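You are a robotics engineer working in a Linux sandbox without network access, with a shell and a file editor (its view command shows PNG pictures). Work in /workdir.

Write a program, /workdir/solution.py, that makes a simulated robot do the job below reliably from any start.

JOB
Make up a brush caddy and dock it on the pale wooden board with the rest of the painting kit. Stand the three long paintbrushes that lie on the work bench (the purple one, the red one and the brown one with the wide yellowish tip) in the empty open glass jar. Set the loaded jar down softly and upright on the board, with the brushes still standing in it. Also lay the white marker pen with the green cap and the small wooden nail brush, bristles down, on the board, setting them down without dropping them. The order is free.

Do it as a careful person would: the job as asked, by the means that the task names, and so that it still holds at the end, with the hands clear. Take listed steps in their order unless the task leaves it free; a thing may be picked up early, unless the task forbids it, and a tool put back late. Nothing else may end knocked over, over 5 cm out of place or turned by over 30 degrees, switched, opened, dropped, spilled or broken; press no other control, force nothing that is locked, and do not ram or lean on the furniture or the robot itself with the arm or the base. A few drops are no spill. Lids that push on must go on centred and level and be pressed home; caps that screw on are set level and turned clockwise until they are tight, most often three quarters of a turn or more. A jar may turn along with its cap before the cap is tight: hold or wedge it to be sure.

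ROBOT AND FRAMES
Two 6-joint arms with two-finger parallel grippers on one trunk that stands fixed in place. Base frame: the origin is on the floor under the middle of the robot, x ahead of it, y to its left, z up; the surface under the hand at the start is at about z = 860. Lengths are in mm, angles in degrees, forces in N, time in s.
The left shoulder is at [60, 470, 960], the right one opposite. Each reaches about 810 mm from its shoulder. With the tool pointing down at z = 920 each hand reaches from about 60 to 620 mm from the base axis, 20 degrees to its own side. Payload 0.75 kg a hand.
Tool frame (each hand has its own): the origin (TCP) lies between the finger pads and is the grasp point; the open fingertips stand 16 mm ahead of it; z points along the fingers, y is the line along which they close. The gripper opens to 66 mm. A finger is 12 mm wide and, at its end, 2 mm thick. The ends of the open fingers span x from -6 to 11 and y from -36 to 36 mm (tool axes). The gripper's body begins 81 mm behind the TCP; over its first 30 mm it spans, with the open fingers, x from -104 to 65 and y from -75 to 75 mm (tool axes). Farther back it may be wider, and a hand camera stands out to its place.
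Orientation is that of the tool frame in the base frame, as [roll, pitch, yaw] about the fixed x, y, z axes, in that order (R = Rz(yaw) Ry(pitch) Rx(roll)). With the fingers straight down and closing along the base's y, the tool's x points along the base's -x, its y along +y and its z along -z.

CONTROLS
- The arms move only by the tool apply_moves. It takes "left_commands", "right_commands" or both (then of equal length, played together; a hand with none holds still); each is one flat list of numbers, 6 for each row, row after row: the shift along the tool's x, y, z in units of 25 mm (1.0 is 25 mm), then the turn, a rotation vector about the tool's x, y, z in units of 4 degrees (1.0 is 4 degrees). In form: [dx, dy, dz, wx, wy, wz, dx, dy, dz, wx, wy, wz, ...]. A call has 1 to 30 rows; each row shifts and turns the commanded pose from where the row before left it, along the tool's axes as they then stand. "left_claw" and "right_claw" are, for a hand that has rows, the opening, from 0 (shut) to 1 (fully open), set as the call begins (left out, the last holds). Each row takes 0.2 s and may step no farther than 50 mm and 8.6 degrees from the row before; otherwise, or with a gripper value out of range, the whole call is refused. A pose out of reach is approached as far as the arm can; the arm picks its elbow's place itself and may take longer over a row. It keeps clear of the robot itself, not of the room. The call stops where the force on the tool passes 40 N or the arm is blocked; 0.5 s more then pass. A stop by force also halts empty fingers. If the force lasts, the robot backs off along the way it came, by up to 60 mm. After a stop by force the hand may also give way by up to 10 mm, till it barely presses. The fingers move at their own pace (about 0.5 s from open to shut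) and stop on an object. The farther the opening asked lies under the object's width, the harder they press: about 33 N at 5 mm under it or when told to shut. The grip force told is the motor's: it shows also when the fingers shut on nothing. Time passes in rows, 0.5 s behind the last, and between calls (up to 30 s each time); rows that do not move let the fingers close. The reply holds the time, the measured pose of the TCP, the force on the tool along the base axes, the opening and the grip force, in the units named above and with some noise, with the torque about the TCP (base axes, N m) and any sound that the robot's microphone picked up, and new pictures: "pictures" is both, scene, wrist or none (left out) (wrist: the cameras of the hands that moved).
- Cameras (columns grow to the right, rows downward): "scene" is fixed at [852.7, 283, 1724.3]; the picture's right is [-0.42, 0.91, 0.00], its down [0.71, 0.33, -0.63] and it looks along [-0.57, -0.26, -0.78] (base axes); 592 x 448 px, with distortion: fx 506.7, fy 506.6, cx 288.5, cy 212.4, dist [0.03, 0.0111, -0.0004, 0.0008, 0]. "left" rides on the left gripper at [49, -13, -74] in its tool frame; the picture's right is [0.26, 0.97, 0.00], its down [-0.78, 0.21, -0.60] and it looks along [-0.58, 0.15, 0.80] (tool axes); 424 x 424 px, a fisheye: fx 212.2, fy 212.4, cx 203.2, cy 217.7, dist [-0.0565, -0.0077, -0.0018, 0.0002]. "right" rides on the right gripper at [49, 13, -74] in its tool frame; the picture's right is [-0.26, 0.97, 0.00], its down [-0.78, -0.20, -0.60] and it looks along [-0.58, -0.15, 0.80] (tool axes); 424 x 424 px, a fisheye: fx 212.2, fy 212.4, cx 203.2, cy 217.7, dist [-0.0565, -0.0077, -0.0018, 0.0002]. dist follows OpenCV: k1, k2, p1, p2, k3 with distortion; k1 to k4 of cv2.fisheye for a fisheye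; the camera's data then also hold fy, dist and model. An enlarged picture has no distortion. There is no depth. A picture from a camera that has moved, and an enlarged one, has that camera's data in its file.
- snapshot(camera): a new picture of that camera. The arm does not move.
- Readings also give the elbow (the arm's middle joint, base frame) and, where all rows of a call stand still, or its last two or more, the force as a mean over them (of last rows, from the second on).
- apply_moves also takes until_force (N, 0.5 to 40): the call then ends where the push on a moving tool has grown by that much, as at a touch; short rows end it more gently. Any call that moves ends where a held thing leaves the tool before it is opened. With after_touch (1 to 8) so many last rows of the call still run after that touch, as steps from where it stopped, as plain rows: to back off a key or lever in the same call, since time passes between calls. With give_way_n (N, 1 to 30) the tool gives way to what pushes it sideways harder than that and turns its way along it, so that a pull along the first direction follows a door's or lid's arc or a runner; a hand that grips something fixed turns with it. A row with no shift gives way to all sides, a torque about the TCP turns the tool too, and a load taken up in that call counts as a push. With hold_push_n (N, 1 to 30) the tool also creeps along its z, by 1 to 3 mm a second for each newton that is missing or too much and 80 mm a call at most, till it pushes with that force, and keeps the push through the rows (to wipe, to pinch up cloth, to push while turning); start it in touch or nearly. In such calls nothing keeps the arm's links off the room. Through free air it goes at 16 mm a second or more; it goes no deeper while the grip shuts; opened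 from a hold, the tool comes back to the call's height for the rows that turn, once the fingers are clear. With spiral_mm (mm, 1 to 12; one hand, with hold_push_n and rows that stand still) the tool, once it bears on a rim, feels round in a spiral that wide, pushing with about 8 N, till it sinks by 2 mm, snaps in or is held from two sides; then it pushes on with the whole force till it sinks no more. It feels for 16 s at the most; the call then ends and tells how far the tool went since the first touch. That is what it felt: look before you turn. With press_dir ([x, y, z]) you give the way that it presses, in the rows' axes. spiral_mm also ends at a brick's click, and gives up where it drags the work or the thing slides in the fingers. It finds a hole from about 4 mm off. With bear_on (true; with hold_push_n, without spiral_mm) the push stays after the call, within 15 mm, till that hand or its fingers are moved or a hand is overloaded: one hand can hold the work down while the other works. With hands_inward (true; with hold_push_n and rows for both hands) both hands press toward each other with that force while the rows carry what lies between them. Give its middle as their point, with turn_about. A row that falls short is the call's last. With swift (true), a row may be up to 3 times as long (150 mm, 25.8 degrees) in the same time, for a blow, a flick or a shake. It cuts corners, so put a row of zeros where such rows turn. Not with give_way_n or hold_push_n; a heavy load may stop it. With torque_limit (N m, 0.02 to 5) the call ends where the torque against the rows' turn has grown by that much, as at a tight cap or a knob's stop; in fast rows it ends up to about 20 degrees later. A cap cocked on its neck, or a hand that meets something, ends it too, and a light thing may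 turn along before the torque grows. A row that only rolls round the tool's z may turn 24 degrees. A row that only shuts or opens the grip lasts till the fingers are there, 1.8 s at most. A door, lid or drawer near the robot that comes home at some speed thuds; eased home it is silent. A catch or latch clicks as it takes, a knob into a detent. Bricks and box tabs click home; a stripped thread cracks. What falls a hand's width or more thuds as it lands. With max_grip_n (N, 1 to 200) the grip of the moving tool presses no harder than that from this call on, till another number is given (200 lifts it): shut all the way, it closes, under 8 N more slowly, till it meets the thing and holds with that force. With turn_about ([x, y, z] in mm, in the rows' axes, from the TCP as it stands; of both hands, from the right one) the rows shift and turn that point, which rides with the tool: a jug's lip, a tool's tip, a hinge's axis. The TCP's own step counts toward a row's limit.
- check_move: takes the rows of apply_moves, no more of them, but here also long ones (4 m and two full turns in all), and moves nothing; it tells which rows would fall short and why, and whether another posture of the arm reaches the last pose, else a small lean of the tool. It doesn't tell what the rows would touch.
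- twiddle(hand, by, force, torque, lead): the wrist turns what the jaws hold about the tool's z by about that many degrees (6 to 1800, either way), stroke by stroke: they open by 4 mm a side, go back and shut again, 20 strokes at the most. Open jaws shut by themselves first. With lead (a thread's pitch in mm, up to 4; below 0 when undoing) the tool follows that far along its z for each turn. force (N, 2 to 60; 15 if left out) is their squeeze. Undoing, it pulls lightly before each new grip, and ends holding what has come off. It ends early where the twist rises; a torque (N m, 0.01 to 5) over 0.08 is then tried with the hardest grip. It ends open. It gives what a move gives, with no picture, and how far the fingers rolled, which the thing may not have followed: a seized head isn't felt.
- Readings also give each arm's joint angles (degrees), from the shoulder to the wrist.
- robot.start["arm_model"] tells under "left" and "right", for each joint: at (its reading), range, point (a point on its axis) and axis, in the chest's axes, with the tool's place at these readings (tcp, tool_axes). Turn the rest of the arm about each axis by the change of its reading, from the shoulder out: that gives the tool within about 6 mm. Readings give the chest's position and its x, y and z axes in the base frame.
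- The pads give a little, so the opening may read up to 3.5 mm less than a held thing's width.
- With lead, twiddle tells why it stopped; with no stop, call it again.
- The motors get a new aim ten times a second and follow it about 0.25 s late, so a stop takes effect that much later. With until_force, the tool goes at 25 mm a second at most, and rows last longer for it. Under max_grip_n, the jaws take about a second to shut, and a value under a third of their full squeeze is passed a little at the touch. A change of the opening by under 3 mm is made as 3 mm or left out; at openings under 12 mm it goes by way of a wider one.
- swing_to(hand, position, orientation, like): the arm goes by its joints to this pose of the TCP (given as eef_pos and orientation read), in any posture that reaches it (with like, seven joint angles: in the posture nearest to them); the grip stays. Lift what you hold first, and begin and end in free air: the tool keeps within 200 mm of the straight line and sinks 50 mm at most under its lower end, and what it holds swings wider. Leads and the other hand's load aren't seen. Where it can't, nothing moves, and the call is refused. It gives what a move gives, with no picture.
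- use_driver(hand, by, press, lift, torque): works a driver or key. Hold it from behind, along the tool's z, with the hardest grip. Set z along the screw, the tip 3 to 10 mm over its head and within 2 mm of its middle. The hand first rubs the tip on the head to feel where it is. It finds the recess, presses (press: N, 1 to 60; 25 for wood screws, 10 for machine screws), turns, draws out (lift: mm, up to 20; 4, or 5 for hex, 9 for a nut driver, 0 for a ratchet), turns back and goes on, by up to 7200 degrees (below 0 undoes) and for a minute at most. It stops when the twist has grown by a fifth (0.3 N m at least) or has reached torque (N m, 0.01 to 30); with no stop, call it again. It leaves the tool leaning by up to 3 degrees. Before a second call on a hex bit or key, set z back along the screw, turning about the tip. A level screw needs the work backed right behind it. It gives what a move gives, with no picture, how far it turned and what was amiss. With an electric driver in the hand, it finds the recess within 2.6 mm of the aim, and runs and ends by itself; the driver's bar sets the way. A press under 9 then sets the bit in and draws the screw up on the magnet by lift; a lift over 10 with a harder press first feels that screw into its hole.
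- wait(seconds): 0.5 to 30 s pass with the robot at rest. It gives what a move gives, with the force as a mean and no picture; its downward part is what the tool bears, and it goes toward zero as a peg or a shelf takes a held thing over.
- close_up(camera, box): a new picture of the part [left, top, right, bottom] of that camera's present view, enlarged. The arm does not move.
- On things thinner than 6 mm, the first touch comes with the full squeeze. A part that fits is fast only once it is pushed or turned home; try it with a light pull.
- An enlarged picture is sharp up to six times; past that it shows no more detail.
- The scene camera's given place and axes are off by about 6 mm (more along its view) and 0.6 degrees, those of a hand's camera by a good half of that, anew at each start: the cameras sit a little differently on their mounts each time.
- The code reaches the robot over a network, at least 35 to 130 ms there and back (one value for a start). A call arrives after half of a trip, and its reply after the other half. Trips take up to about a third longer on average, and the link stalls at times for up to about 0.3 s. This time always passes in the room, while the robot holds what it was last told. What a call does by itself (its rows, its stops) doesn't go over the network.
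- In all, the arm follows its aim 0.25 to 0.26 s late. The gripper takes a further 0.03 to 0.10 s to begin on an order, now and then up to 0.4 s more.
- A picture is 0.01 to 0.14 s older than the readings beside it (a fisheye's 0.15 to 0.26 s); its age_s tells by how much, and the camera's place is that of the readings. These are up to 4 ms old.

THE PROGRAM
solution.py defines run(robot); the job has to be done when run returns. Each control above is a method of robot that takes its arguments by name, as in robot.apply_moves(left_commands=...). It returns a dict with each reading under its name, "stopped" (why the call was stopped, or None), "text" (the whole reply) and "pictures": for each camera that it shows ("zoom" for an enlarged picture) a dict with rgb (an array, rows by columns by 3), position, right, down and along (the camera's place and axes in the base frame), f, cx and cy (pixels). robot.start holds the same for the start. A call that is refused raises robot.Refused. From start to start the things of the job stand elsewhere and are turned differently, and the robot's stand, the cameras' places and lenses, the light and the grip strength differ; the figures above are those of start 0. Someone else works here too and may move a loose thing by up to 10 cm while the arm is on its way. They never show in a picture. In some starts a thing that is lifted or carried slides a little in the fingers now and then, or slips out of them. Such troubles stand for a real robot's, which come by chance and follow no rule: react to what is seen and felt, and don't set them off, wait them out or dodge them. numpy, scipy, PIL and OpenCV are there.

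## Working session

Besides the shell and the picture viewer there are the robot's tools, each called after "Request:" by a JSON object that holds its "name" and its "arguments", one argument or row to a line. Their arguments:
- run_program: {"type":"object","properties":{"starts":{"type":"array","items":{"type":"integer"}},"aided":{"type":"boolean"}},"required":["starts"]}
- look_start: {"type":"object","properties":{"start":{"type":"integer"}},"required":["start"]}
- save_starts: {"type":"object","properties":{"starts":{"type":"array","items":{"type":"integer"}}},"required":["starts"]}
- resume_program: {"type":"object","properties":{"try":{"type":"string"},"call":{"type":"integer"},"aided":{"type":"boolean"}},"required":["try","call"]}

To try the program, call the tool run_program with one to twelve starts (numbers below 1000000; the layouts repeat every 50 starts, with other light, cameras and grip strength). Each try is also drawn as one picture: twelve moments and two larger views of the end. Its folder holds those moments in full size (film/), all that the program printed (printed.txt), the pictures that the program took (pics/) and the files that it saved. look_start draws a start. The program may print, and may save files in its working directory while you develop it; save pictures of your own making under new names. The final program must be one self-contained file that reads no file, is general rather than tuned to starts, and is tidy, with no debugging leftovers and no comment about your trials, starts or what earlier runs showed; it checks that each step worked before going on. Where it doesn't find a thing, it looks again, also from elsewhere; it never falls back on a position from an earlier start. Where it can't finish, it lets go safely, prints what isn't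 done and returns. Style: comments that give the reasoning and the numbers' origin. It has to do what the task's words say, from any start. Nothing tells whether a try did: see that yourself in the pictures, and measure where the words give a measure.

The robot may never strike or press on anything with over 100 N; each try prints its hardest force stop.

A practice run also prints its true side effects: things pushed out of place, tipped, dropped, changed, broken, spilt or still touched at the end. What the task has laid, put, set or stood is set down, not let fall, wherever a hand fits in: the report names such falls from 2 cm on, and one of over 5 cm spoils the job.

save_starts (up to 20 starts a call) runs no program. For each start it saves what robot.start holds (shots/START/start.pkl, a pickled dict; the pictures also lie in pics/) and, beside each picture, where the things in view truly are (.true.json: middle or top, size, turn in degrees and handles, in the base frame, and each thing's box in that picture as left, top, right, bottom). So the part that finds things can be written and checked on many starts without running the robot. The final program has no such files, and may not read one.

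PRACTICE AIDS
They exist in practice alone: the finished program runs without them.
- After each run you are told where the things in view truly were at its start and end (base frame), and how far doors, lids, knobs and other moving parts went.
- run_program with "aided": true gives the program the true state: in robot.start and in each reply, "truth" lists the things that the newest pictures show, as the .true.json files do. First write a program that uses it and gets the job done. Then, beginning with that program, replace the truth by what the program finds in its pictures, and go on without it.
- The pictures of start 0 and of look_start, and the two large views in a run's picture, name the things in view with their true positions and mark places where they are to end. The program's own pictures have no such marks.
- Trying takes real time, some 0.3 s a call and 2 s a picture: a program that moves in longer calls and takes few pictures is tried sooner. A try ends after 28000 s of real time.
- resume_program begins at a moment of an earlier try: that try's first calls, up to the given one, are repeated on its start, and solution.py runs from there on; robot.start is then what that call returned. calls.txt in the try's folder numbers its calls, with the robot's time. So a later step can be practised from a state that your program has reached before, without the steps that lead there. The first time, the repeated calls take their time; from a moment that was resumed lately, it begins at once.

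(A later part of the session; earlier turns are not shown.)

```bash
cd /workdir; cat dev/p0_head.py dev/p1_geom.py dev/p2_vision.py
```

```text
import copy
from collections import Counter
from itertools import product

import cv2
import numpy as np
from scipy.spatial import ConvexHull
from scipy.spatial.transform import Rotation

# ------------------------------------------------------------------ geometry

UP = np.array([0.0, 0.0, 1.0])


def turn(axis, degrees):
    return Rotation.from_rotvec(np.asarray(axis, float) * np.radians(degrees)).as_matrix()


def heading(degrees):
    return np.array([np.cos(np.radians(degrees)), np.sin(np.radians(degrees)), 0.0])


def bearing(v):
    return float(np.degrees(np.arctan2(v[1], v[0])))


def wrap(degrees, period=360.0):
    return (degrees + period / 2) % period - period / 2


def unit(v):
    return v / np.linalg.norm(v)


def at_height(p, z):
    return np.array([p[0], p[1], z], float)


def tool_axes(azimuth, tilt):
    """Fingers down with the tool's x along `azimuth`, then leant by `tilt` toward that side.

    A negative tilt leans the other way, which puts the hand camera underneath."""
    h, t = heading(azimuth), np.radians(tilt)
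    x, z = h * np.cos(t) + UP * np.sin(t), h * np.sin(t) - UP * np.cos(t)
    return np.column_stack([x, np.cross(z, x), z])


# Link lengths and joint ranges as robot.start["arm_model"] gives them.
SHOULDER = {"left": np.array([60.0, 470.0, 960.0]), "right": np.array([60.0, -470.0, 960.0])}
SIGN = {"left": 1, "right": -1}
UPPER_ARM, FOREARM, WRIST_TO_TCP, ELBOW_OFFSET = 305.9, 300.0, 199.8, 11.3
JOINT_LOW = np.array([-175, -104, 2, -175, -105, -175.0])
JOINT_HIGH = np.array([175, 70, 178, 175, 126, 175.0])
STRAIGHT_WRIST = np.array([[0, 0, 1], [0, 1, 0], [-1, 0, 0.0]])


def joints_for(side, p, R):
    """Joint angles (elbow up, wrist bent downward) for a tool pose, or None out of reach."""
    w = p - WRIST_TO_TCP * R[:, 2] - SHOULDER[side]
    d = np.linalg.norm(w)
    if not 120 < d < UPPER_ARM + FOREARM:
        return None
    rise = np.degrees(np.arcsin(w[2] / d))
    upper = rise + np.degrees(np.arccos((UPPER_ARM**2 + d**2 - FOREARM**2) / (2 * UPPER_ARM * d)))
    fore = rise - np.degrees(np.arccos((FOREARM**2 + d**2 - UPPER_ARM**2) / (2 * FOREARM * d)))
    M = (turn(UP, bearing(w)) @ turn([0, 1, 0], -fore)).T @ R @ STRAIGHT_WRIST.T
    wrist = np.degrees([np.arctan2(M[1, 0], -M[2, 0]), np.arccos(np.clip(M[0, 0], -1, 1)),
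                        np.arctan2(M[0, 1], M[0, 2])])
    shoulder = 90 - upper - ELBOW_OFFSET
    return np.array([bearing(w), shoulder, 90 - shoulder - fore, *wrist])


def pose_at(side, q):
    """The tool's place and axes at the joint angles q."""
    waist = turn(UP, q[0])
    upper = waist @ turn([0, 1, 0], q[1] + ELBOW_OFFSET - 90)
    fore = waist @ turn([0, 1, 0], q[1] + q[2] - 90)
    R = fore @ turn([1, 0, 0], q[3]) @ turn([0, 1, 0], q[4]) @ turn([1, 0, 0], q[5]) @ STRAIGHT_WRIST
    return SHOULDER[side] + UPPER_ARM * upper[:, 0] + FOREARM * fore[:, 0] + WRIST_TO_TCP * R[:, 2], R


def reachable(side, p, R):
    """Joints for a pose that lies well inside every limit, else None.

    The wrist stays bent by 14 degrees or more: near straight, a small step of the
    tool takes a half turn of the forearm. The elbow stays 15 degrees short of stretched.
    The last joint keeps 10 degrees in hand for what the hand camera may correct."""
    q = joints_for(side, p, R)
    if q is None or np.any(q < JOINT_LOW + 4) or np.any(q > JOINT_HIGH - 3) or q[4] < 14 or q[2] < 26 or abs(q[5]) > 165:
        return None
    return q


FINGER_TIP = 16.0       # ahead of the TCP
FINGER_ENDS = [0, 1, 5, 6]      # the front two of each finger's five pieces


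def block(x, y, z):
    return np.array([(a, b, c) for a in x for b in y for c in z], float)


def finger_bodies(gap):
    """Both fingers in the tool frame, as convex pieces: they widen and thicken behind the tips."""
    # Along the tool's z: the place, half the width (about x = 3) and the thickness.
    stations = [(FINGER_TIP, 5, 2), (4, 8, 6.5), (-10, 12, 12), (-35, 19, 20), (-52, 26, 24), (-72, 26, 24)]
    return [np.vstack([block((3 - w, 3 + w), (side * gap / 2, side * (gap / 2 + t)), [z]) for z, w, t in pair])
            for side in (-1, 1) for pair in zip(stations, stations[1:])]


def hand_bodies(gap):
    """The whole hand in the tool frame: fingers, their rail, the two cameras' mounts and the wrist."""
    return finger_bodies(gap) + [block((-24, 24), (-75, 75), (-100, -72)), block((-112, -24), (-25, 25), (-135, -83)),
                                 block((24, 65), (-24, 24), (-100, -70)), block((-40, 25), (-35, 35), (-200, -100))]


# -------------------------------------------------------------------- things

BENCH_Z = 860.0
BOARD_HEIGHT, JAR_HEIGHT = 18.0, 86.0
JAR_RADIUS, RIM_RADIUS, MOUTH_RADIUS = 33.5, 28.0, 23.0


def rod(*stations):
    """Outline from (distance along the thing, width) pairs."""
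    s = np.array(stations, float)
    return np.vstack([s * [1, 0.5], s[::-1] * [1, -0.5]])


def slab(length, width, corner):
    """Outline of a rectangle with rounded corners."""
    a = np.radians(np.concatenate([np.linspace(k, k + 90, 5) for k in (0, 90, 180, 270)]))
    signs = np.repeat([[1, 1], [-1, 1], [-1, -1], [1, -1]], 5, axis=0)
    return signs * [length / 2 - corner, width / 2 - corner] + corner * np.column_stack([np.cos(a), np.sin(a)])


def circle(radius):
    return slab(2 * radius, 2 * radius, radius)


def cylinder(first, last, radius=9):
    """Points on the ends of a cylinder that lies along x."""
    return np.array([(x, y, radius + z) for x in (first, last) for y, z in circle(radius)])


# Shapes in mm, measured in rectified close-ups; +x runs to the bristles or to the cap.
# cue: the map it shows in. level: height of the outline that is matched, above its support.
# enough: the score that confirms it in a close-up. near: the same from just above it, where less of it shows.
# grip: the point that the fingers take, `ahead` of the TCP; it is `width` thick, and they come `gap` apart.
# spare: how much higher than that it can still be held.
# hue: (R - G, B - G) of a handle, in logs, against the bench.
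HANDLE = dict(cue="thin", level=5, height=10, enough=0.6, near=0.5, ahead=11, width=9, gap=34, spare=2.5)
THINGS = {
    "board": dict(cue="wood", level=BOARD_HEIGHT, height=BOARD_HEIGHT, enough=0.4, near=0.35, outline=slab(180, 130, 1)),
    "jar": dict(cue="glass", level=JAR_HEIGHT - 1, height=JAR_HEIGHT, enough=0.45, near=0.25, outline=circle(JAR_RADIUS),
                grip=(0, 0, 83), ahead=7, width=2 * RIM_RADIUS, gap=66, spare=7),
    "nail brush": dict(cue="wood", level=32, height=34, enough=0.5, near=0.4, outline=slab(95, 36, 12),
                       grip=(0, 0, 25), ahead=7, width=36, gap=62, spare=3),
    "marker": dict(cue="green", level=9, height=18, enough=0.55, near=0.35, outline=rod((-67.5, 18), (67.5, 18)),
                   grip=(2, 0, 9), ahead=7, width=18, gap=42, spare=4),
    "purple brush": dict(HANDLE, grip=(20, 0, 5), hue=(0.22, 0.17), outline=rod(
        (-103, 3.5), (-45, 9), (-10, 10), (45, 9.5), (83, 14), (103, 16))),
    "red brush": dict(HANDLE, grip=(26, 0, 5), hue=(0.56, 0.1), outline=rod(
        (-97, 2.5), (-45, 7), (0, 9.5), (50, 9), (82, 13), (97, 14))),
    "brown brush": dict(HANDLE, grip=(18, 0, 5), hue=(0.22, -0.25), outline=rod(
        (-99.5, 3), (-35, 9.5), (30, 9.5), (66, 14), (90, 22), (99.5, 18))),
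}
BRUSHES = ["purple brush", "red brush", "brown brush"]


class Sighting:
    """Where a thing was seen: `p` is the point of its support under its middle."""

    def __init__(self, name, p, yaw=0.0, score=0.0):
        self.name, self.p, self.yaw, self.score = name, np.asarray(p, float), float(yaw), float(score)

    def place(self, points):
        """Points of the thing's own frame in the base frame."""
        points = np.atleast_2d(np.asarray(points, float))
        return self.p + points @ turn(UP, self.yaw)[:, :points.shape[1]].T

    def body(self, margin=0.0):
        """Corners of the prism that holds the thing, `margin` wider all round."""
        outline = THINGS[self.name]["outline"]
        foot = self.place(outline + margin * np.sign(outline))
        return np.vstack([foot, foot + UP * THINGS[self.name]["height"]])

    def ring(self, height, scale=1.0):
        """Points about 5 mm apart along the outline, `height` above the support."""
        corners = THINGS[self.name]["outline"] * scale
        corners = np.vstack([corners, corners[:1]])
        run = np.append(0, np.cumsum(np.linalg.norm(np.diff(corners, axis=0), axis=1)))
        steps = np.arange(0, run[-1], 5)
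        return self.place(np.column_stack([np.interp(steps, run, c) for c in corners.T])) + UP * height

    def surface(self):
        """Points on the thing's sides and top."""
        top = THINGS[self.name]["height"]
        return np.vstack([self.ring(z) for z in np.arange(top, 0, -15)] + [self.ring(top, s) for s in (0.3, 0.65)])

    def inset(self, points):
        """How far the outermost of the points lies inside this thing's rectangle, seen from above."""
        own = (np.atleast_2d(points) - self.p) @ turn(UP, self.yaw)
        return (THINGS[self.name]["outline"].max(0) - np.abs(own[:, :2])).min()


# -------------------------------------------------------------------- seeing

UNSURE = 0.35       # a point out of sight speaks neither for a thing nor against it


def ramp(values, low, high):
    return np.clip((values - low) / (high - low), 0, 1).astype(np.float32)


def disc(pixels):
    size = int(round(pixels)) | 1
    return cv2.getStructuringElement(cv2.MORPH_ELLIPSE, (size, size))


def filled(shape, outlines):
    """Outlines (in pixels) drawn into a 0/1 image."""
    image = np.zeros(shape, np.uint8)
    for outline in outlines:
        cv2.fillPoly(image, [np.round(np.asarray(outline) * 16).astype(np.int32)], 1, shift=4)
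    return image


def hull(points):
    return cv2.convexHull(np.asarray(points, np.float32))[:, 0]


class View:
    """A picture with its camera. `hidden` are convex bodies that block the view."""

    def __init__(self, picture, hidden=()):
        self.camera = picture
        self.position = np.asarray(picture["position"], float)
        self.axes = np.column_stack([picture[k] for k in ("right", "down", "along")])
        self.rgb = np.asarray(picture["rgb"], np.float32)
        shape = self.rgb.shape[:2]
        self.clear = 1 - filled(shape, [hull(self.project(body)) for body in hidden])
        if picture.get("model") == "fisheye":
            # The lens draws a circle as wide as the picture; the corners stay black.
            v, u = np.indices(shape)
            self.clear[np.hypot(u - shape[1] / 2, v - shape[0] / 2) > shape[0] / 2 - 5] = 0
        self.white = np.ones(3, np.float32)
        colours, seen = self.sample(self.grid(np.array([430, 0, BENCH_Z]), (220, 600), 5))
        if seen.sum() > 20:
            # The pale blue bench is the brightest thing in blue; only wood under a sheen comes near, and that is redder.
            colours = colours[seen & (colours[..., 2] > 0.8 * np.percentile(colours[seen, 2], 97))]
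            warmth = colours[:, 0] / colours[:, 2]
            self.white = np.median(colours[warmth < np.percentile(warmth, 10) + 0.1], axis=0)

    def without(self, bodies):
        """The same view with more bodies blocking it."""
        view = copy.copy(self)
        view.clear = self.clear & ~filled(self.clear.shape, [hull(self.project(body)) for body in bodies])
        return view

    def project(self, points):
        c = self.camera
        x, y, z = np.moveaxis((np.asarray(points, float) - self.position) @ self.axes, -1, 0)
        if c.get("model") == "fisheye":
            k, r = c["dist"], np.hypot(x, y) + 1e-9
            t = np.minimum(np.arctan2(r, z), 1.5)
            scale = t * (1 + k[0] * t**2 + k[1] * t**4 + k[2] * t**6 + k[3] * t**8) / r
            x, y = x * scale, y * scale
        else:
            x, y = x / np.maximum(z, 1), y / np.maximum(z, 1)
            if c.get("dist") is not None:
                k, r2 = c["dist"], np.minimum(x * x + y * y, 2)
                scale = 1 + k[0] * r2 + k[1] * r2**2 + k[4] * r2**3
                x, y = (x * scale + 2 * k[2] * x * y + k[3] * (r2 + 2 * x * x),
                        y * scale + k[2] * (r2 + 2 * y * y) + 2 * k[3] * x * y)
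        return np.stack([c["cx"] + c["f"] * x, c["cy"] + c.get("fy", c["f"]) * y], -1)

    @staticmethod
    def grid(centre, half, mm, axes=np.eye(3)):
        """Points of a plane about `centre`: columns along axes[:, 0], rows along axes[:, 1]."""
        nu, nv = (int(round(h / mm)) for h in half)
        v, u = np.mgrid[-nv:nv + 1, -nu:nu + 1] * float(mm)
        return centre + u[..., None] * axes[:, 0] + v[..., None] * axes[:, 1]

    def sample(self, points, mm=0.0):
        """Colours (1 is the bench's) at a grid of points, and which of the points are in sight."""
        at = np.clip(self.project(points), -5, 2000).astype(np.float32)
        rgb = self.rgb
        middle = points[points.shape[0] // 2, points.shape[1] // 2]
        pixels = mm * self.camera["f"] / np.linalg.norm(middle - self.position)
        if pixels > 1.5:                # a coarse grid would skip thin lines
            rgb = cv2.GaussianBlur(rgb, (0, 0), 0.35 * pixels)
        colours = cv2.remap(rgb, at[..., 0], at[..., 1], cv2.INTER_LINEAR, borderMode=cv2.BORDER_REPLICATE)
        seen = cv2.remap(self.clear, at[..., 0], at[..., 1], cv2.INTER_NEAREST) > 0
        return (colours + 4) / self.white, seen

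    def cast(self, points, through, normal=UP):
        """Where the camera's rays through the points meet a plane."""
        rays = np.asarray(points, float) - self.position
        return self.position + rays * ((through - self.position) @ normal / (rays @ normal))[..., None]


def surroundings(colours, pixels):
    """The colours with every dark feature narrower than `pixels` painted over."""
    smooth = cv2.GaussianBlur(colours, (0, 0), 0.8)
    return cv2.morphologyEx(smooth, cv2.MORPH_CLOSE, np.ones((int(pixels) | 1,) * 2, np.uint8))


def cue_map(cue, view, points, mm):
    """How much each point of a grid looks like a kind of thing: 0 to 1, UNSURE where it can't be told."""
    colours, seen = view.sample(points, mm)
    r, g, b = np.moveaxis(np.log(colours), -1, 0)
    if cue == "thin":       # brushes keep under 0.6 of the light in some channel, shadows over 0.85
        backdrop = surroundings(colours, 28 / mm)
        likeness, sure = ramp((colours / backdrop).min(-1), 0.85, 0.6), backdrop[..., 1] > 0.45
    elif cue == "green":
        likeness, sure = ramp(g - np.maximum(r, b), 0.06, 0.22), True
    elif cue == "wood":
        # The brighter wood looks, the less of its colour is left: a third under a sheen, a fifth if overexposed.
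        gain = 1 + 2 * ramp(r, -0.2, 0.15) + 3 * ramp(view.white.min(), 250, 258) * ramp(g, -0.1, -0.03)
        likeness = ramp((r - b) * gain, 0.12, 0.3) * ramp((g - b) * gain, 0.05, 0.15)
        # Dark wood may be a side in the shade or the floor beyond the bench.
< truncated lines 322-347 >
...view.sample(points, mm)
    return edge_field(np.log(colours + 0.05), 0.06 * mm) * seen[..., None]


def wood_edges(view, points, mm):
    """The sharp edges that have wood on one side at least."""
    wood = (cue_map("wood", view, points, mm) > 0.3).astype(np.uint8)
    return edge_map(view, points, mm) * cv2.dilate(wood, disc(5 / mm))[..., None]


def change_map(view, before, points, tint=0.0):
    """How much a grid of points differs from an earlier view, the hand's soft shadows aside.

    What is looked for is dark, and may not show against a dark ground with at least that tint."""
    (now, seen), (then, seen_then) = view.sample(points), before.sample(points)
    change = cv2.GaussianBlur(np.log((now + 0.05) / (then + 0.05)), (0, 0), 1)
    # A shadow dims all colours alike, by a fifth at most.
    likeness = np.maximum(ramp(np.abs(change).max(-1), 0.18, 0.4), ramp(np.ptp(change, axis=-1), 0.1, 0.25))
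    alike = (then[..., 1] < 0.45) & (np.ptp(then, axis=-1) >= tint)
    likeness = np.where(alike, np.maximum(likeness, UNSURE), likeness)
    return np.where(seen & seen_then, likeness, UNSURE).astype(np.float32)


class Sheet:
    """A sheet through `centre`, on which bodies are drawn as the camera sees them. It is level unless given axes."""

    def __init__(self, view, centre, size, mm, axes=np.eye(3)):
        self.view, self.centre, self.mm, self.half, self.axes = view, centre, mm, int(size / mm), axes

    def draw(self, *bodies, convex=True):
        outlines = [(self.view.cast(body, self.centre, self.axes[:, 2]) - self.centre) @ self.axes[:, :2] / self.mm + self.half
                    for body in bodies]
        return filled((2 * self.half + 1,) * 2, map(hull, outlines) if convex else outlines)

    def stencil(self, parts, body, beyond=None):
        """Weights that sum to 1 over the parts and to -1 over a 7 mm band round them, off the body."""
        band = cv2.dilate(np.max(parts, axis=0), disc(17 / self.mm)) & ~body
        gaps = [band] if beyond is None else [band, beyond]
        return sum(sign * m / max(m.sum(), 1) / len(masks) for sign, masks in ((1.0, parts), (-1.0, gaps)) for m in masks)

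    @staticmethod
    def outline(body):
        """Weights for an edge map along a drawn body's outline."""
        field = edge_field(body, 0.25)
        return field / max(np.linalg.norm(field, axis=-1).sum(), 1)

    def hoop(self, middle, inner, outer):
        """A level ring between two radii, drawn."""
        inside, outside = (self.draw(Sighting("jar", middle).place(circle(radius))) for radius in (inner, outer))
        return outside & ~inside

    def cropped(self, weights):
        dv, du = np.abs(np.argwhere(weights)[:, :2] - self.half).max(0, initial=1)
        return weights[self.half - dv:self.half + dv + 1, self.half - du:self.half + du + 1].astype(np.float32)

    def scores(self, stencils, reach, cue_of):
        """The best score, and the stencil that gave it, for each shift within `reach` (x, y in mm)."""
        stencils = [self.cropped(weights) for weights in stencils]
        reach = np.round(np.broadcast_to(reach, 2) / self.mm).astype(int)
        half = reach + np.max([s.shape[1::-1] for s in stencils], axis=0) // 2
        cue = cue_of(View.grid(self.centre, half * self.mm, self.mm, self.axes))
        scores = []
        for weights in stencils:
            v, u = (np.array(cue.shape[:2]) - weights.shape[:2]) // 2 - reach[::-1]
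            scores.append(cv2.matchTemplate(cue[v:cue.shape[0] - v, u:cue.shape[1] - u], weights, cv2.TM_CCORR))
        return np.max(scores, axis=0), np.argmax(scores, axis=0)

    def peak(self, scores):
        """The index of the best score and the shift that it stands for."""
        v, u = np.unravel_index(scores.argmax(), scores.shape)
        return (v, u), self.axes[:, :2] @ [u - scores.shape[1] // 2, v - scores.shape[0] // 2] * self.mm


def jar_bodies(foot):
    """The jar's neck and its belly."""
    def rings(*layers):
        return np.vstack([Sighting("jar", foot + UP * z).place(circle(radius)) for radius, z in layers])

    return rings((RIM_RADIUS, JAR_HEIGHT - 1), (29, 68)), rings((29, 70), (33.3, 59), (33.3, 8), (29.5, 1))


def wood_on_wood(thing):
    """The nail brush has the board's colour; there only its outline shows."""
    return thing.name == "nail brush" and thing.p[2] > BENCH_Z


def stencil_of(sheet, thing):
    """The stencil of a thing of the job at a supposed place."""
    outline, level = THINGS[thing.name]["outline"], THINGS[thing.name]["level"]

    def layer(height, shape=outline):
        return thing.place(shape) + UP * height

    if thing.name in BRUSHES:   # weighted by length, not by area, or the slender end would hardly count
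        body = cv2.dilate(sheet.draw(layer(1), layer(5), layer(9), convex=False), disc(3 / sheet.mm))
        core = sheet.draw(layer(level), convex=False)
        return sheet.stencil([core & sheet.draw(layer(level, rod((x, 30), (x + 35, 30)))) for x in range(-105, 105, 35)], body)
    if thing.name == "marker":  # its green plug and cap, less what the white barrel hides of them
        plug, barrel, cap = (sheet.draw(thing.place(cylinder(*ends))) for ends in ((-66, -58), (-58, 23), (23, 68)))
        camera = (sheet.view.position - thing.p) @ heading(thing.yaw)
        parts = [plug & ~(barrel * (camera > -58)), cap & ~(barrel * (camera < 23))]
        return sheet.stencil(parts, parts[0] | parts[1])
    if thing.name == "jar":     # greyest at its foot, unless that mirrors the light; then its lines have to do
        body = sheet.draw(*jar_bodies(thing.p))
        lines = [sheet.hoop(thing.p + UP * level, MOUTH_RADIUS - 1, RIM_RADIUS), sheet.hoop(thing.p + UP * 3, 24, 32),
                 body & ~cv2.erode(body, disc(9 / sheet.mm))]
        return np.dstack([0.5 * sheet.stencil([sheet.draw(layer(3, circle(30))), body], body), sheet.stencil(lines, body)])
    # The nail brush's wood ends 16 mm above its support, where its bristles begin.
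    body = sheet.draw(np.vstack([layer(16 if thing.name == "nail brush" else 0), layer(level)]))
    if wood_on_wood(thing):
        return 1.5 * sheet.outline(body)    # its edges are faint: a true match gets two thirds
    return sheet.stencil([body & ~cv2.erode(body, disc(24 / sheet.mm))], body)


def scan(view, name, near, reach, yaws, mm, count=1, axes=np.eye(3)):
    """The best matches of a thing within `reach` (mm along the two level axes) of `near`, at the given yaws."""
    kind = THINGS[name]
    sheet = Sheet(view, near + UP * kind["level"], 1.25 * kind["outline"].max() + 1.5 * kind["level"] + 15, mm, axes)
    stencils = [stencil_of(sheet, Sighting(name, near, yaw)) for yaw in yaws]
    if wood_on_wood(Sighting(name, near)):
        scores, which = sheet.scores(stencils, reach, lambda points: wood_edges(view, points, mm))
    else:
        scores, which = sheet.scores(stencils, reach, lambda points: cue_map(kind["cue"], view, points, mm))
    found = []
    for _ in range(count):
        at, shift = sheet.peak(scores)
        found.append(Sighting(name, near + shift, yaws[which[at]], scores[at]))
        # Rule out this match, and the same streak matched farther along itself.
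        zone = rod((-150, 22), (150, 22)) if name in BRUSHES else circle(35)
        gone = (found[-1].place(zone) - near) @ axes[:, :2] / mm + np.array(scores.shape[::-1]) // 2
        scores[filled(scores.shape, [gone]) > 0] = -1
    return found


def fit_rim(view, jar, reach):
    """The jar fitted in a close-up, by the fine lines of its rim and outline."""
    sheet = Sheet(view, jar.p + UP * (JAR_HEIGHT - 1), 150, 0.7)
    body = sheet.draw(*jar_bodies(jar.p))
    rim = sheet.hoop(sheet.centre, MOUTH_RADIUS, RIM_RADIUS)
    stencil = sheet.stencil([rim, body & ~cv2.erode(body, disc(6 / sheet.mm))], body)
    scores, _ = sheet.scores([stencil], reach, lambda points: cue_map("lines", view, points, sheet.mm))
    at, shift = sheet.peak(scores)
    return Sighting("jar", jar.p + shift, 0, scores[at])


def fit_tip(view, before, tip, axis, reach):
    """How far a hanging brush's tip appears from `tip`, at that height, and the score of the match.

    It is looked for within `reach`, along the line of sight and across it."""
    sheet = Sheet(view, tip, 130, 0.7, turn(UP, bearing(tip - view.position)))
    stencils = []
    for swing in range(-15, 16, 5):
        along = turn(unit(view.position - tip), swing) @ axis
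        axes = np.array([along, unit(np.cross(along, view.position - tip))])
        point, shaft, body, beyond = (sheet.draw(tip + rod(*stations) @ axes) for stations in (
            [(1, 1.5), (20, 2)], [(20, 2), (60, 4)], [(-2, 6), (60, 13), (85, 14)], [(-22, 3), (-3, 3)]))
        stencils.append(sheet.stencil([point, shaft], body, beyond))
    scores, _ = sheet.scores(stencils, reach, lambda points: change_map(view, before, points, 0.08))
    at, shift = sheet.peak(scores)
    return shift, scores[at]


def fit_fingers(view, before, p, R, gap, reach):
    """How far the open fingers appear from where they are read, at their height, and the score."""
    sheet = Sheet(view, p + R[:, 2] * FINGER_TIP, 200, 0.7)
    pieces = [sheet.draw(p + body @ R.T) for body in finger_bodies(gap)]
    stencil = sheet.stencil([pieces[k] for k in FINGER_ENDS], np.max(pieces, axis=0))
    scores, _ = sheet.scores([stencil], reach, lambda points: change_map(view, before, points))
    at, shift = sheet.peak(scores)
    return shift, scores[at]


def fit_mount(view, p, R, mirror):
    """How far a hand camera sits from its given place (tool axes; up to 10 mm), told by its own open fingertips."""
    # The fingers as the left camera sees them, cast onto the plane of their tips: x and y in the tool frame.
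    outlines = [(8.3, -33.5), (-2, -33.5), (-60, -53), (-5.3, -70)], [(8.3, 33.5), (-2, 33.5), (-59, 70), (-0.3, 70)]
    normal, moment = np.zeros((3, 3)), np.zeros(3)
    for outline in outlines:
        corners = p + np.array([(x, y * mirror, FINGER_TIP) for x, y in outline]) @ R.T
        tip = corners[:2].mean(0)
        sheet = Sheet(view, tip, 22, 0.3, R)
        scores, _ = sheet.scores([sheet.outline(sheet.draw(corners))], 14, lambda points: edge_map(view, points, sheet.mm))
        at, shift = sheet.peak(scores)
        if scores[at] < 0.5:
            return np.zeros(3)
        # The camera lies where the two lines of sight cross, if they are laid through the true tips.
        ray = unit(tip + shift - view.position)
        across = np.eye(3) - np.outer(ray, ray)
        normal, moment = normal + across, moment + across @ tip
    return (np.linalg.solve(normal, moment) - view.position) @ R


def fit_jar(view, jar, reach):
    """The jar fitted from the side by a hand camera; its size tells how far off it is."""
    ahead = unit(at_height(jar.p - view.position, 0))
    sheet = Sheet(view, jar.p + UP * 40, 120, 0.8, np.column_stack([np.cross(UP, ahead), UP, ahead]))
    neck = jar.p + UP * 80
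    stencils, poses = [], list(product(range(-reach, reach + 1, 2), (-5, -2.5, 0, 2.5, 5)))
    for depth, roll in poses:       # the hand may be rolled by some degrees more than it reads
        bodies = (neck + ahead * depth + (body - neck) @ turn(ahead, roll).T for body in jar_bodies(jar.p))
        stencils.append(sheet.outline(sheet.draw(*bodies)))
    scores, which = sheet.scores(stencils, reach, lambda points: edge_map(view, points, sheet.mm))
    at, shift = sheet.peak(scores)
    return Sighting("jar", jar.p + ahead * poses[which[at]][0] + shift, 0, scores[at])


def strip(view, brush):
    """Colours and cue on a strip along a brush, in 1 mm steps: 25 rows across it, 191 columns along."""
    points = view.grid(brush.p + UP * 5, (125, 30), 1, turn(UP, brush.yaw))
    return view.sample(points)[0][18:-18, 30:-30], cue_map("thin", view, points, 1)[18:-18, 30:-30]


def refine(view, rough, reach=8, swing=4, mm=1.0):
    """A rough sighting fitted more closely. A brush is also tried end for end."""
    yaws = rough.yaw + np.linspace(-swing, swing, 2 * int(swing) + 1)
    if rough.name not in BRUSHES:
        fit = scan(view, rough.name, rough.p, reach, yaws, mm)[0]
        if wood_on_wood(fit):   # the marker's edges may pass for its sides, but the marker is not wood
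            fit.score -= np.mean(cue_map("wood", view, fit.ring(32, 0.6)[:, None], mm) < 0.2)
        return fit
    fits = [scan(view, rough.name, rough.p, reach, yaws + flip, mm)[0] for flip in (0, 180)]
    for fit in fits:        # the head is the wider end; a pencil has no wider end
        cue = strip(view, fit)[1]
        fit.score += 0.4 * (cue[:, -30:].mean() - cue[:, :30].mean()) - hue_error(view, fit)
    return max(fits, key=lambda fit: fit.score)


def hue_error(view, brush):
    """How badly the colour of a streak's handle suits the brush that it is taken for."""
    colours, cue = (a[10:15, 40:130] for a in strip(view, brush))
    if np.sum(cue > 0.5) < 20:
        return 1.0
    r, g, b = np.log(colours[cue > 0.5].mean(0))
    hue = np.array([r - g, b - g]) / max(-g, 0.3)       # per unit of darkness, so that blur doesn't matter
    errors = {name: np.linalg.norm(hue - THINGS[name]["hue"]) for name in BRUSHES}
    # Light and camera shift a hue by up to 0.2; the three handles lie 0.35 or more apart.
    # Taking one of them for another does no harm, as they are much alike in shape, so that counts half.
    least = min(errors.values())
    return max(least - 0.2, 0) + (errors[brush.name] - least) / 2


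# The part of the bench that the two arms cover: its middle and its half sizes.
WORK_MIDDLE, WORK_HALF = np.array([450.0, 0.0, BENCH_Z]), (280, 560)


def candidates(view, name):
    """The likeliest places of a thing anywhere on the bench, the best first."""
    if name in BRUSHES:         # a coarse match may lie far along the streak
        rough = scan(view, name, WORK_MIDDLE, WORK_HALF, np.arange(0, 360, 4), 2.5, count=6)
        fits = [refine(view, streak, reach=45, swing=3, mm=1.5) for streak in rough]
    else:
        yaws = {"jar": [0], "marker": np.arange(0, 360, 6)}.get(name, np.arange(0, 180, 8))
        rough = scan(view, name, WORK_MIDDLE, WORK_HALF, yaws, 2.5, count=5)
        fits = [refine(view, thing, swing=0 if name == "jar" else 6, mm=1.5) for thing in rough]
    return sorted(fits, key=lambda fit: -fit.score)[:4]


def clutter(view):
    """Points that may lie inside something tall: columns that hide the bench all the way from its level up.

    Nearer than x = 300 the bench may end. The pigment jars, the tallest things, are 115 mm high."""
    feet = view.grid(np.array([550.0, 0.0, BENCH_Z]), (250, 650), 10)
    solid, points = True, []
    for height in range(0, 121, 10):
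        colours, seen = view.sample(feet + UP * height, 4)
        solid = solid & seen & ((colours.min(-1) < 0.75) | (np.ptp(colours, axis=-1) > 0.15))
        if height in (40, 60, 80, 100, 120):
            points.append(feet[solid] + UP * height)
    return np.vstack(points)
```

```bash
cd /workdir; sed -n 200,235p dev/p2_vision.py; cat dev/p3_arm.py dev/p4_scene.py
```

```text
    elif cue == "green":
        likeness, sure = ramp(g - np.maximum(r, b), 0.06, 0.22), True
    elif cue == "wood":
        # The brighter wood looks, the less of its colour is left: a third under a sheen, a fifth if overexposed.
        gain = 1 + 2 * ramp(r, -0.2, 0.15) + 3 * ramp(view.white.min(), 250, 258) * ramp(g, -0.1, -0.03)
        likeness = ramp((r - b) * gain, 0.12, 0.3) * ramp((g - b) * gain, 0.05, 0.15)
        # Dark wood may be a side in the shade or the floor beyond the bench.
        likeness, sure = likeness * (1 - (1 - UNSURE) * ramp(r, -0.45, -0.7)), True
    elif cue == "lines":    # the edges of glass refract into lines a millimetre wide
        grey = np.clip(128 + 70 * g, 0, 255).astype(np.uint8)
        fine = np.abs(grey / 70 - cv2.medianBlur(grey, int(4 / mm) | 1) / 70)
        likeness, sure = ramp(cv2.GaussianBlur(fine, (0, 0), 0.8 / mm), 0.02, 0.1), True
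    else:                   # glass, twice: the bench seen through it is grey, and its edges are narrow dark lines
        grey = ramp((colours / surroundings(colours, 100 / mm)).mean(-1), 0.92, 0.72) * ramp(g, -1.3, -0.95)
        dark = ramp((colours / surroundings(colours, 14 / mm)).mean(-1), 0.95, 0.8)
        likeness = np.dstack([grey, dark]) * ramp(colours.max(-1) / colours.min(-1), 1.4, 1.2)[..., None]
        seen, sure = seen[..., None], True
    return np.where(seen & sure, likeness, UNSURE).astype(np.float32)


def edge_field(image, faint):
    """Edges as vectors at twice their angle, so that it doesn't matter which side is the brighter.

    Their length nears 1 where the slope per pixel is well over `faint`."""
    down, right = np.gradient(cv2.GaussianBlur(image.astype(np.float32), (0, 0), 1), axis=(0, 1))
    slope = np.atleast_3d(right + 1j * down)
    field = (slope**2).sum(-1) / ((np.abs(slope)**2).sum(-1) + faint**2)
    return np.dstack([field.real, field.imag]).astype(np.float32)


def edge_map(view, points, mm):
    """The sharp edges on a grid of points; shadows and wood grain change by under 0.03 a mm."""
    colours, seen = view.sample(points, mm)
    return edge_field(np.log(colours + 0.05), 0.06 * mm) * seen[..., None]


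# ---------------------------------------------------------------------- arms

class Trouble(Exception):
    """A step did not work; whoever catches this looks again and retries."""


# Friction holds each joint this many degrees short of its command, on the side it
# comes from (half the gap between the two ways of reaching one pose).
JOINT_LAG = np.array([0.18, 1.0, 0.55, 0.2, 0.3, 0.2])
FULL_GAP = 66.0
# The elbow's friction reads as 26 N at the tool at this angle of the elbow, and as 40 N at half of it.
STRETCHED = 60


class Arm:
    """One arm, moved to poses in the base frame with its joints' lag made up for."""

    def __init__(self, robot, side):
        self.robot, self.side = robot, side
        self.lag = np.zeros(6)          # command minus reading, joint by joint
        self.held = None                # the grasp, while a thing is in the fingers
        self.read(robot.start)
        self.mount = fit_mount(View(robot.start["pictures"][side]), self.p, self.R, SIGN[side])

    def read(self, reply):
        self.reply = reply
        self.p = np.array(reply[self.side + "_eef_pos"], float)
        self.R = Rotation.from_euler("xyz", reply[self.side + "_orientation"], degrees=True).as_matrix()
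        self.gap = reply[self.side + "_finger_gap"]
        self.q = joints_for(self.side, self.p, self.R)

    def send(self, rows, gap=None, look=None, **options):
        if gap is not None:
            options[self.side + "_claw"] = float(np.clip(gap / FULL_GAP, 0, 1))
        if look:
            options["pictures"] = look
        options[self.side + "_commands"] = [float(v) for row in rows for v in row]
        self.read(self.robot.apply_moves(**options))

    def route(self, start, p, R, step):
        """Joint angles along a straight line of the TCP; None if part of it is out of reach.

        A wide turn follows the wrist's own joints, which keeps them off their limits."""
        p0, R0 = pose_at(self.side, start)
        end = joints_for(self.side, p, R)
        if end is None:
            return None
        swing = Rotation.from_matrix(R0.T @ R).as_rotvec()
        wide = np.linalg.norm(swing) > 0.4 or abs(end[3] + end[5] - start[3] - start[5]) > 90
        if wide:
            axes = [pose_at(self.side, start + (end - start) * t)[1] for t in np.linspace(0, 1, 9)]
            arc = 8 * max(Rotation.from_matrix(a.T @ b).magnitude() for a, b in zip(axes, axes[1:]))
        else:
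            arc = np.linalg.norm(swing)
        # 6.5 of the 8.6 degrees that a row may turn: the rest is for the lag's share.
        count = int(max(1, np.ceil(np.linalg.norm(p - p0) / step), np.ceil(np.degrees(arc) / 6.5)))
        path = []
        for t in np.arange(1, count + 1) / count:
            Rt = (pose_at(self.side, start + (end - start) * t)[1] if wide
                  else R0 @ Rotation.from_rotvec(swing * t).as_matrix())
            q = joints_for(self.side, p0 + (p - p0) * t, Rt)
            if q is None or np.any(q < JOINT_LOW) or np.any(q > JOINT_HIGH):
                return None
            path.append(q)
        return path

    def follow(self, path, gap=None, look=None, **options):
        """Run through joint angles, each commanded beyond its aim by the joint's lag."""
        start, before, lag = self.q, self.q, self.lag
        p0, R0 = pose_at(self.side, self.q + lag)
        rows = []
        for q in path:
            # A joint that is to move by 0.1 degree or more needs its whole lag ahead of it.
            weight = np.minimum(np.abs(q - before) / 0.1, 1)
            lag = lag * (1 - weight) + JOINT_LAG * np.sign(q - before) * weight
            p1, R1 = pose_at(self.side, q + lag)
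            swing = np.degrees(Rotation.from_matrix(R0.T @ R1).as_rotvec())
            parts = int(np.ceil(max(np.linalg.norm(p1 - p0) / 49, np.linalg.norm(swing) / 8.5, 1e-3)))
            for _ in range(parts):
                rows.append(np.concatenate([R0.T @ (p1 - p0) / parts / 25, swing / parts / 4]))
                R0 = R0 @ Rotation.from_rotvec(np.radians(swing) / parts).as_matrix()
            p0, before = p1, q
        if look:
            rows.append(np.zeros(6))    # a hand camera's picture is up to 0.26 s old
        for first in range(0, len(rows), 30):
            self.send(rows[first:first + 30], gap, look if first + 30 >= len(rows) else None, **options)
            if self.reply["stopped"]:
                self.lag = np.zeros(6)  # a stop takes the command back to where the tool got
                return False
        # A joint that has just travelled sits at the edge of its friction band.
        travelled = np.abs(self.q - start) > 1.5
        self.lag = np.where(travelled, lag, np.clip(path[-1] + lag - self.q, -JOINT_LAG, JOINT_LAG))
        return True

    def path_to(self, p, R, step):
        path = self.route(self.q, np.asarray(p, float), R, step)
        if path is None:
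            raise Trouble("the %s hand cannot get to %s" % (self.side, np.round(p)))
        return path

    def go(self, p, R=None, step=35, within=None, **options):
        """Move straight to a pose; with `within`, correct till the reading is that near (mm).

        A stop by force means contact, unless the arm is so stretched that friction may have caused it."""
        R = self.R if R is None else R
        for _ in range(4):
            if self.follow(self.path_to(p, R, step), **options):
                if within is None or np.linalg.norm(self.p - p) < within:
                    break
            elif self.q[2] > STRETCHED or self.held and not self.holds():
                break
        if self.reply["stopped"]:
            raise Trouble("the %s hand was stopped: %s" % (self.side, self.reply["stopped"]))

    def touch_down(self, lowest):
        """Sink till the tool bears on something; False if it finds nothing above the height `lowest`.

        Friction would trip a stop on force, but a held push discounts it. At 3 N the tool
        creeps by about 7 mm a second, so a call that gains under 2 mm has met the ground."""
        while self.p[2] > lowest:
            height = self.p[2]
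            self.send([np.zeros(6)] * 9, hold_push_n=3, press_dir=[float(v) for v in -UP @ self.R])
            if self.reply["stopped"] or self.p[2] > height - 2:
                return True
        return False

    def grip(self, gap, rows=4, **options):
        self.send([np.zeros(6)] * rows, gap, **options)

    def holds(self):
        """Whether the thing that was gripped still keeps the fingers apart."""
        return self.held is not None and self.gap > 0.5 * THINGS[self.held.name]["width"]

    def bodies(self):
        """The hand and its load in the tool frame."""
        return hand_bodies(self.gap) + ([self.held.load()] if self.held else [])

    def silhouette(self):
        """Bodies in the base frame that cover the whole arm, with 10 mm for its errors."""
        cube = block((-1, 1), (-1, 1), (-1, 1))
        hand = [self.p + (body[:, None] + 10 * cube).reshape(-1, 3) @ self.R.T for body in self.bodies()]
        joints = [SHOULDER[self.side], np.array(self.reply[self.side + "_elbow"]), self.p - WRIST_TO_TCP * self.R[:, 2]]
        return hand + [np.vstack([a + 45 * cube, b + 45 * cube]) for a, b in zip(joints, joints[1:])]

    def view(self):
        """What the hand camera showed at the end of the last move."""
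        picture = self.reply["pictures"][self.side]
        fingers = [self.p + body @ self.R.T for body in finger_bodies(self.gap)]
        return View(dict(picture, position=picture["position"] + self.R @ self.mount), fingers)


# --------------------------------------------------------------------- scene

class Scene:
    """What is known of the bench, kept up to date with the fixed camera."""

    def __init__(self, robot, arms):
        self.robot, self.arms = robot, arms
        self.aim = np.eye(3)            # turns the camera's given axes into its true ones
        self.seen = {}                  # name: its last sighting
        self.standing = {}              # brush in the jar: the way that it leans
        self.overview = View(robot.start["pictures"]["scene"])
        self.untouched = None           # the bench as the first survey showed it
        self.clutter = np.empty((0, 3))

    def view(self, picture):
        return View(dict(picture, **{axis: self.aim @ picture[axis] for axis in ("right", "down", "along")}))

    def snapshot(self):
        return self.unblocked(self.view(self.robot.snapshot(camera="scene")["pictures"]["scene"]))

    def close_up(self, p, radius):
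        """An enlarged picture of all that lies within `radius` of a point."""
        size = np.array(self.overview.clear.shape[::-1])
        half = radius * self.overview.camera["f"] / np.linalg.norm(p - self.overview.position) * size / size[1]
        middle = np.clip(self.overview.project(p), half, size - half)
        box = [int(v) for v in (*(middle - half), *(middle + half))]
        return self.view(self.robot.close_up(camera="scene", box=box)["pictures"]["zoom"])

    def jar_close_up(self, jar):
        return self.close_up(jar.p + UP * JAR_HEIGHT, 105)

    def unblocked(self, view):
        return view.without([body for arm in self.arms.values() for body in arm.silhouette()])

    def apart_from(self, view, name):
        """The view less the known things that could hide `name` or pass for it."""
        hiding = []
        if name != "nail brush":        # that one stands taller than all that lies about it
            hiding += [thing.body(3) for thing in self.seen.values() if thing.name not in (name, "board", "jar")]
        if name != "jar" and "jar" in self.seen:
            hiding += [*jar_bodies(self.seen["jar"].p), *self.fans()]
        if name in BRUSHES and "board" in self.seen:    # a shaded side of the board is a brown streak
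            corners = self.seen["board"].place([(90, 65), (-90, 65), (-90, -65), (90, -65)])
            post = block((-3, 3), (-3, 3), (0, BOARD_HEIGHT))
            hiding += [np.vstack([a + post, b + post]) for a, b in zip(corners, np.roll(corners, 1, axis=0))]
        return view.without(hiding)

    def fans(self):
        """Where each standing brush may be. Its tip is at the wall and it rests on the far rim,
        which leans it by 20 to 31 degrees; the next ones may push it round along the rim."""
        rim = self.seen["jar"].p + UP * JAR_HEIGHT
        return [np.array([rim + heading(azimuth + swing) * (17 + s * np.sin(lean)) + UP * s * np.cos(lean)
                          for swing in range(-45, 46, 15) for lean in np.radians([20, 31]) for s in range(0, 116, 15)])
                for azimuth in self.standing.values()]

    def obstacles(self, *apart):
        """Points on all known things but those named."""
        things = [thing.surface() for thing in self.seen.values() if thing.name not in apart]
        fans = self.fans() if "jar" in self.seen and "standing" not in apart else []
        return np.vstack([np.empty((0, 3)), *things, *fans])

    def on_board(self, name, overhang=np.inf):
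        """Whether a thing rests on the board, with no more than `overhang` over its edge."""
        thing, board = self.seen.get(name), self.seen.get("board")
        return bool(thing and board and thing.p[2] > BENCH_Z and board.inset(thing.ring(0)) > -overhang)

    def change(self, view, before, thing):
        """The share of a thing's outline that is in sight and looks different from an earlier view."""
        ring = thing.ring(THINGS[thing.name]["level"], 0.95)[:, None]
        return np.mean(change_map(self.apart_from(view, thing.name), before, ring) > 0.7)

    def changed(self, view, thing):
        return self.change(view, self.overview, thing) > 0.08

    def hidden(self, view, thing):
        """Whether so much of a thing is out of sight that it can't be expected to be recognised."""
        return self.apart_from(view, thing.name).sample(thing.ring(THINGS[thing.name]["level"])[:, None])[1].mean() < 0.75

    def has_fallen(self, view, brush):
        """Whether a streak is a brush that has left the jar: it is new, and it doesn't start in the jar's mouth."""
        if "jar" in self.seen:
            mouth = self.seen["jar"].p + UP * JAR_HEIGHT
            line = view.cast(brush.place([(x, 0, 5) for x in range(-160, 161, 5)]), mouth)
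            if np.linalg.norm(line - mouth, axis=1).min() < MOUTH_RADIUS:
                return False
        return brush.score > 0.55 and self.change(view, self.untouched, brush) > 0.25

    def board_moved(self):
        """Whether what the arm leaves in sight of the board fits clearly better somewhere else.

        With half of it hidden, a shift by 50 mm still makes a difference of 0.15 or more."""
        board, view = self.seen["board"], self.apart_from(self.snapshot(), "board")
        here, anywhere = (scan(view, "board", board.p, reach, [board.yaw], 2)[0].score for reach in (6, 110))
        return anywhere > here + 0.12

    def places_for(self, view, name):
        """Rough sightings of a thing, on the bench or on the board."""
        view = self.apart_from(view, name)
        if name != "nail brush" or "board" not in self.seen:
            return candidates(view, name)
        board = self.seen["board"]
        on_board = scan(view, name, board.p + UP * BOARD_HEIGHT, 90, np.arange(0, 180, 4), 1.5, count=3)
        return candidates(view.without([board.body(3)]), name) + [fit for fit in on_board if self.changed(view, fit)]

    def inspect(self, rough):
        """A rough sighting checked and fitted in a close-up."""
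        name, kind = rough.name, THINGS[rough.name]
        if name != "board" and "board" in self.seen:
            # A thing on the board appears where one on the bench would lie 13 mm farther off.
            raised = self.overview.cast(rough.p + UP * kind["level"], UP * (BENCH_Z + BOARD_HEIGHT + kind["level"]))
            if self.seen["board"].inset(raised) > 0:
                rough = Sighting(name, raised - UP * kind["level"], rough.yaw)
        if name == "jar":
            return fit_rim(self.unblocked(self.jar_close_up(rough)), rough, 28)
        view = self.unblocked(self.close_up(rough.p, kind["outline"].max() + 45))
        return refine(self.apart_from(view, name), rough, reach=20, swing=8)

    def confirm(self, roughs, allowance=0.0):
        """Keep the one of the rough sightings that a close-up bears out best, if any."""
        best = None
        for rough in roughs:
            if best is None or rough.score > best.score - 0.1:
                fit = self.inspect(rough)
                if fit.score > (best.score if best else THINGS[fit.name]["enough"] - allowance):
                    best = self.seen[fit.name] = fit
        return best is not None

    def survey(self):
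        """Look at the whole bench, and find anew each thing whose place looks different.

        Things that can hide others come first, and the brushes that should be standing last."""
        view = self.snapshot()
        carried = [arm.held.name for arm in self.arms.values() if arm.held]
        for name in sorted(THINGS, key=lambda name: name in self.standing):
            last = self.seen.get(name)
            if name in carried or last and (not self.changed(view, last) or self.confirm([last], 0.08)):
                continue
            roughs = self.places_for(view, name)
            if name in self.standing:   # it is looked for only in case it has fallen out
                roughs = [rough for rough in roughs if self.has_fallen(view, rough)]
            # Off the board the nail brush is plain to see; if it shows nowhere else, it is still there.
            if not self.confirm(roughs) and last and not self.hidden(view, last) and not wood_on_wood(last):
                del self.seen[name]
        self.overview, self.untouched = view, self.untouched or view
        self.clutter = clutter(self.apart_from(view, None).without([t.body(8) for t in self.seen.values()]))

    def bare_spots(self, around):
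        """Points of the bench, up to 270 mm from a point, with nothing but bench for 25 mm all round."""
        points = View.grid(at_height(around, BENCH_Z), (270, 270), 5)
        colours, seen = self.snapshot().sample(points, 5)
        bare = seen & (colours.min(-1) > 0.7) & (np.ptp(colours, axis=-1) < 0.12)
        return points[::6, ::6][cv2.erode(bare.astype(np.uint8), disc(11))[::6, ::6] > 0]
```

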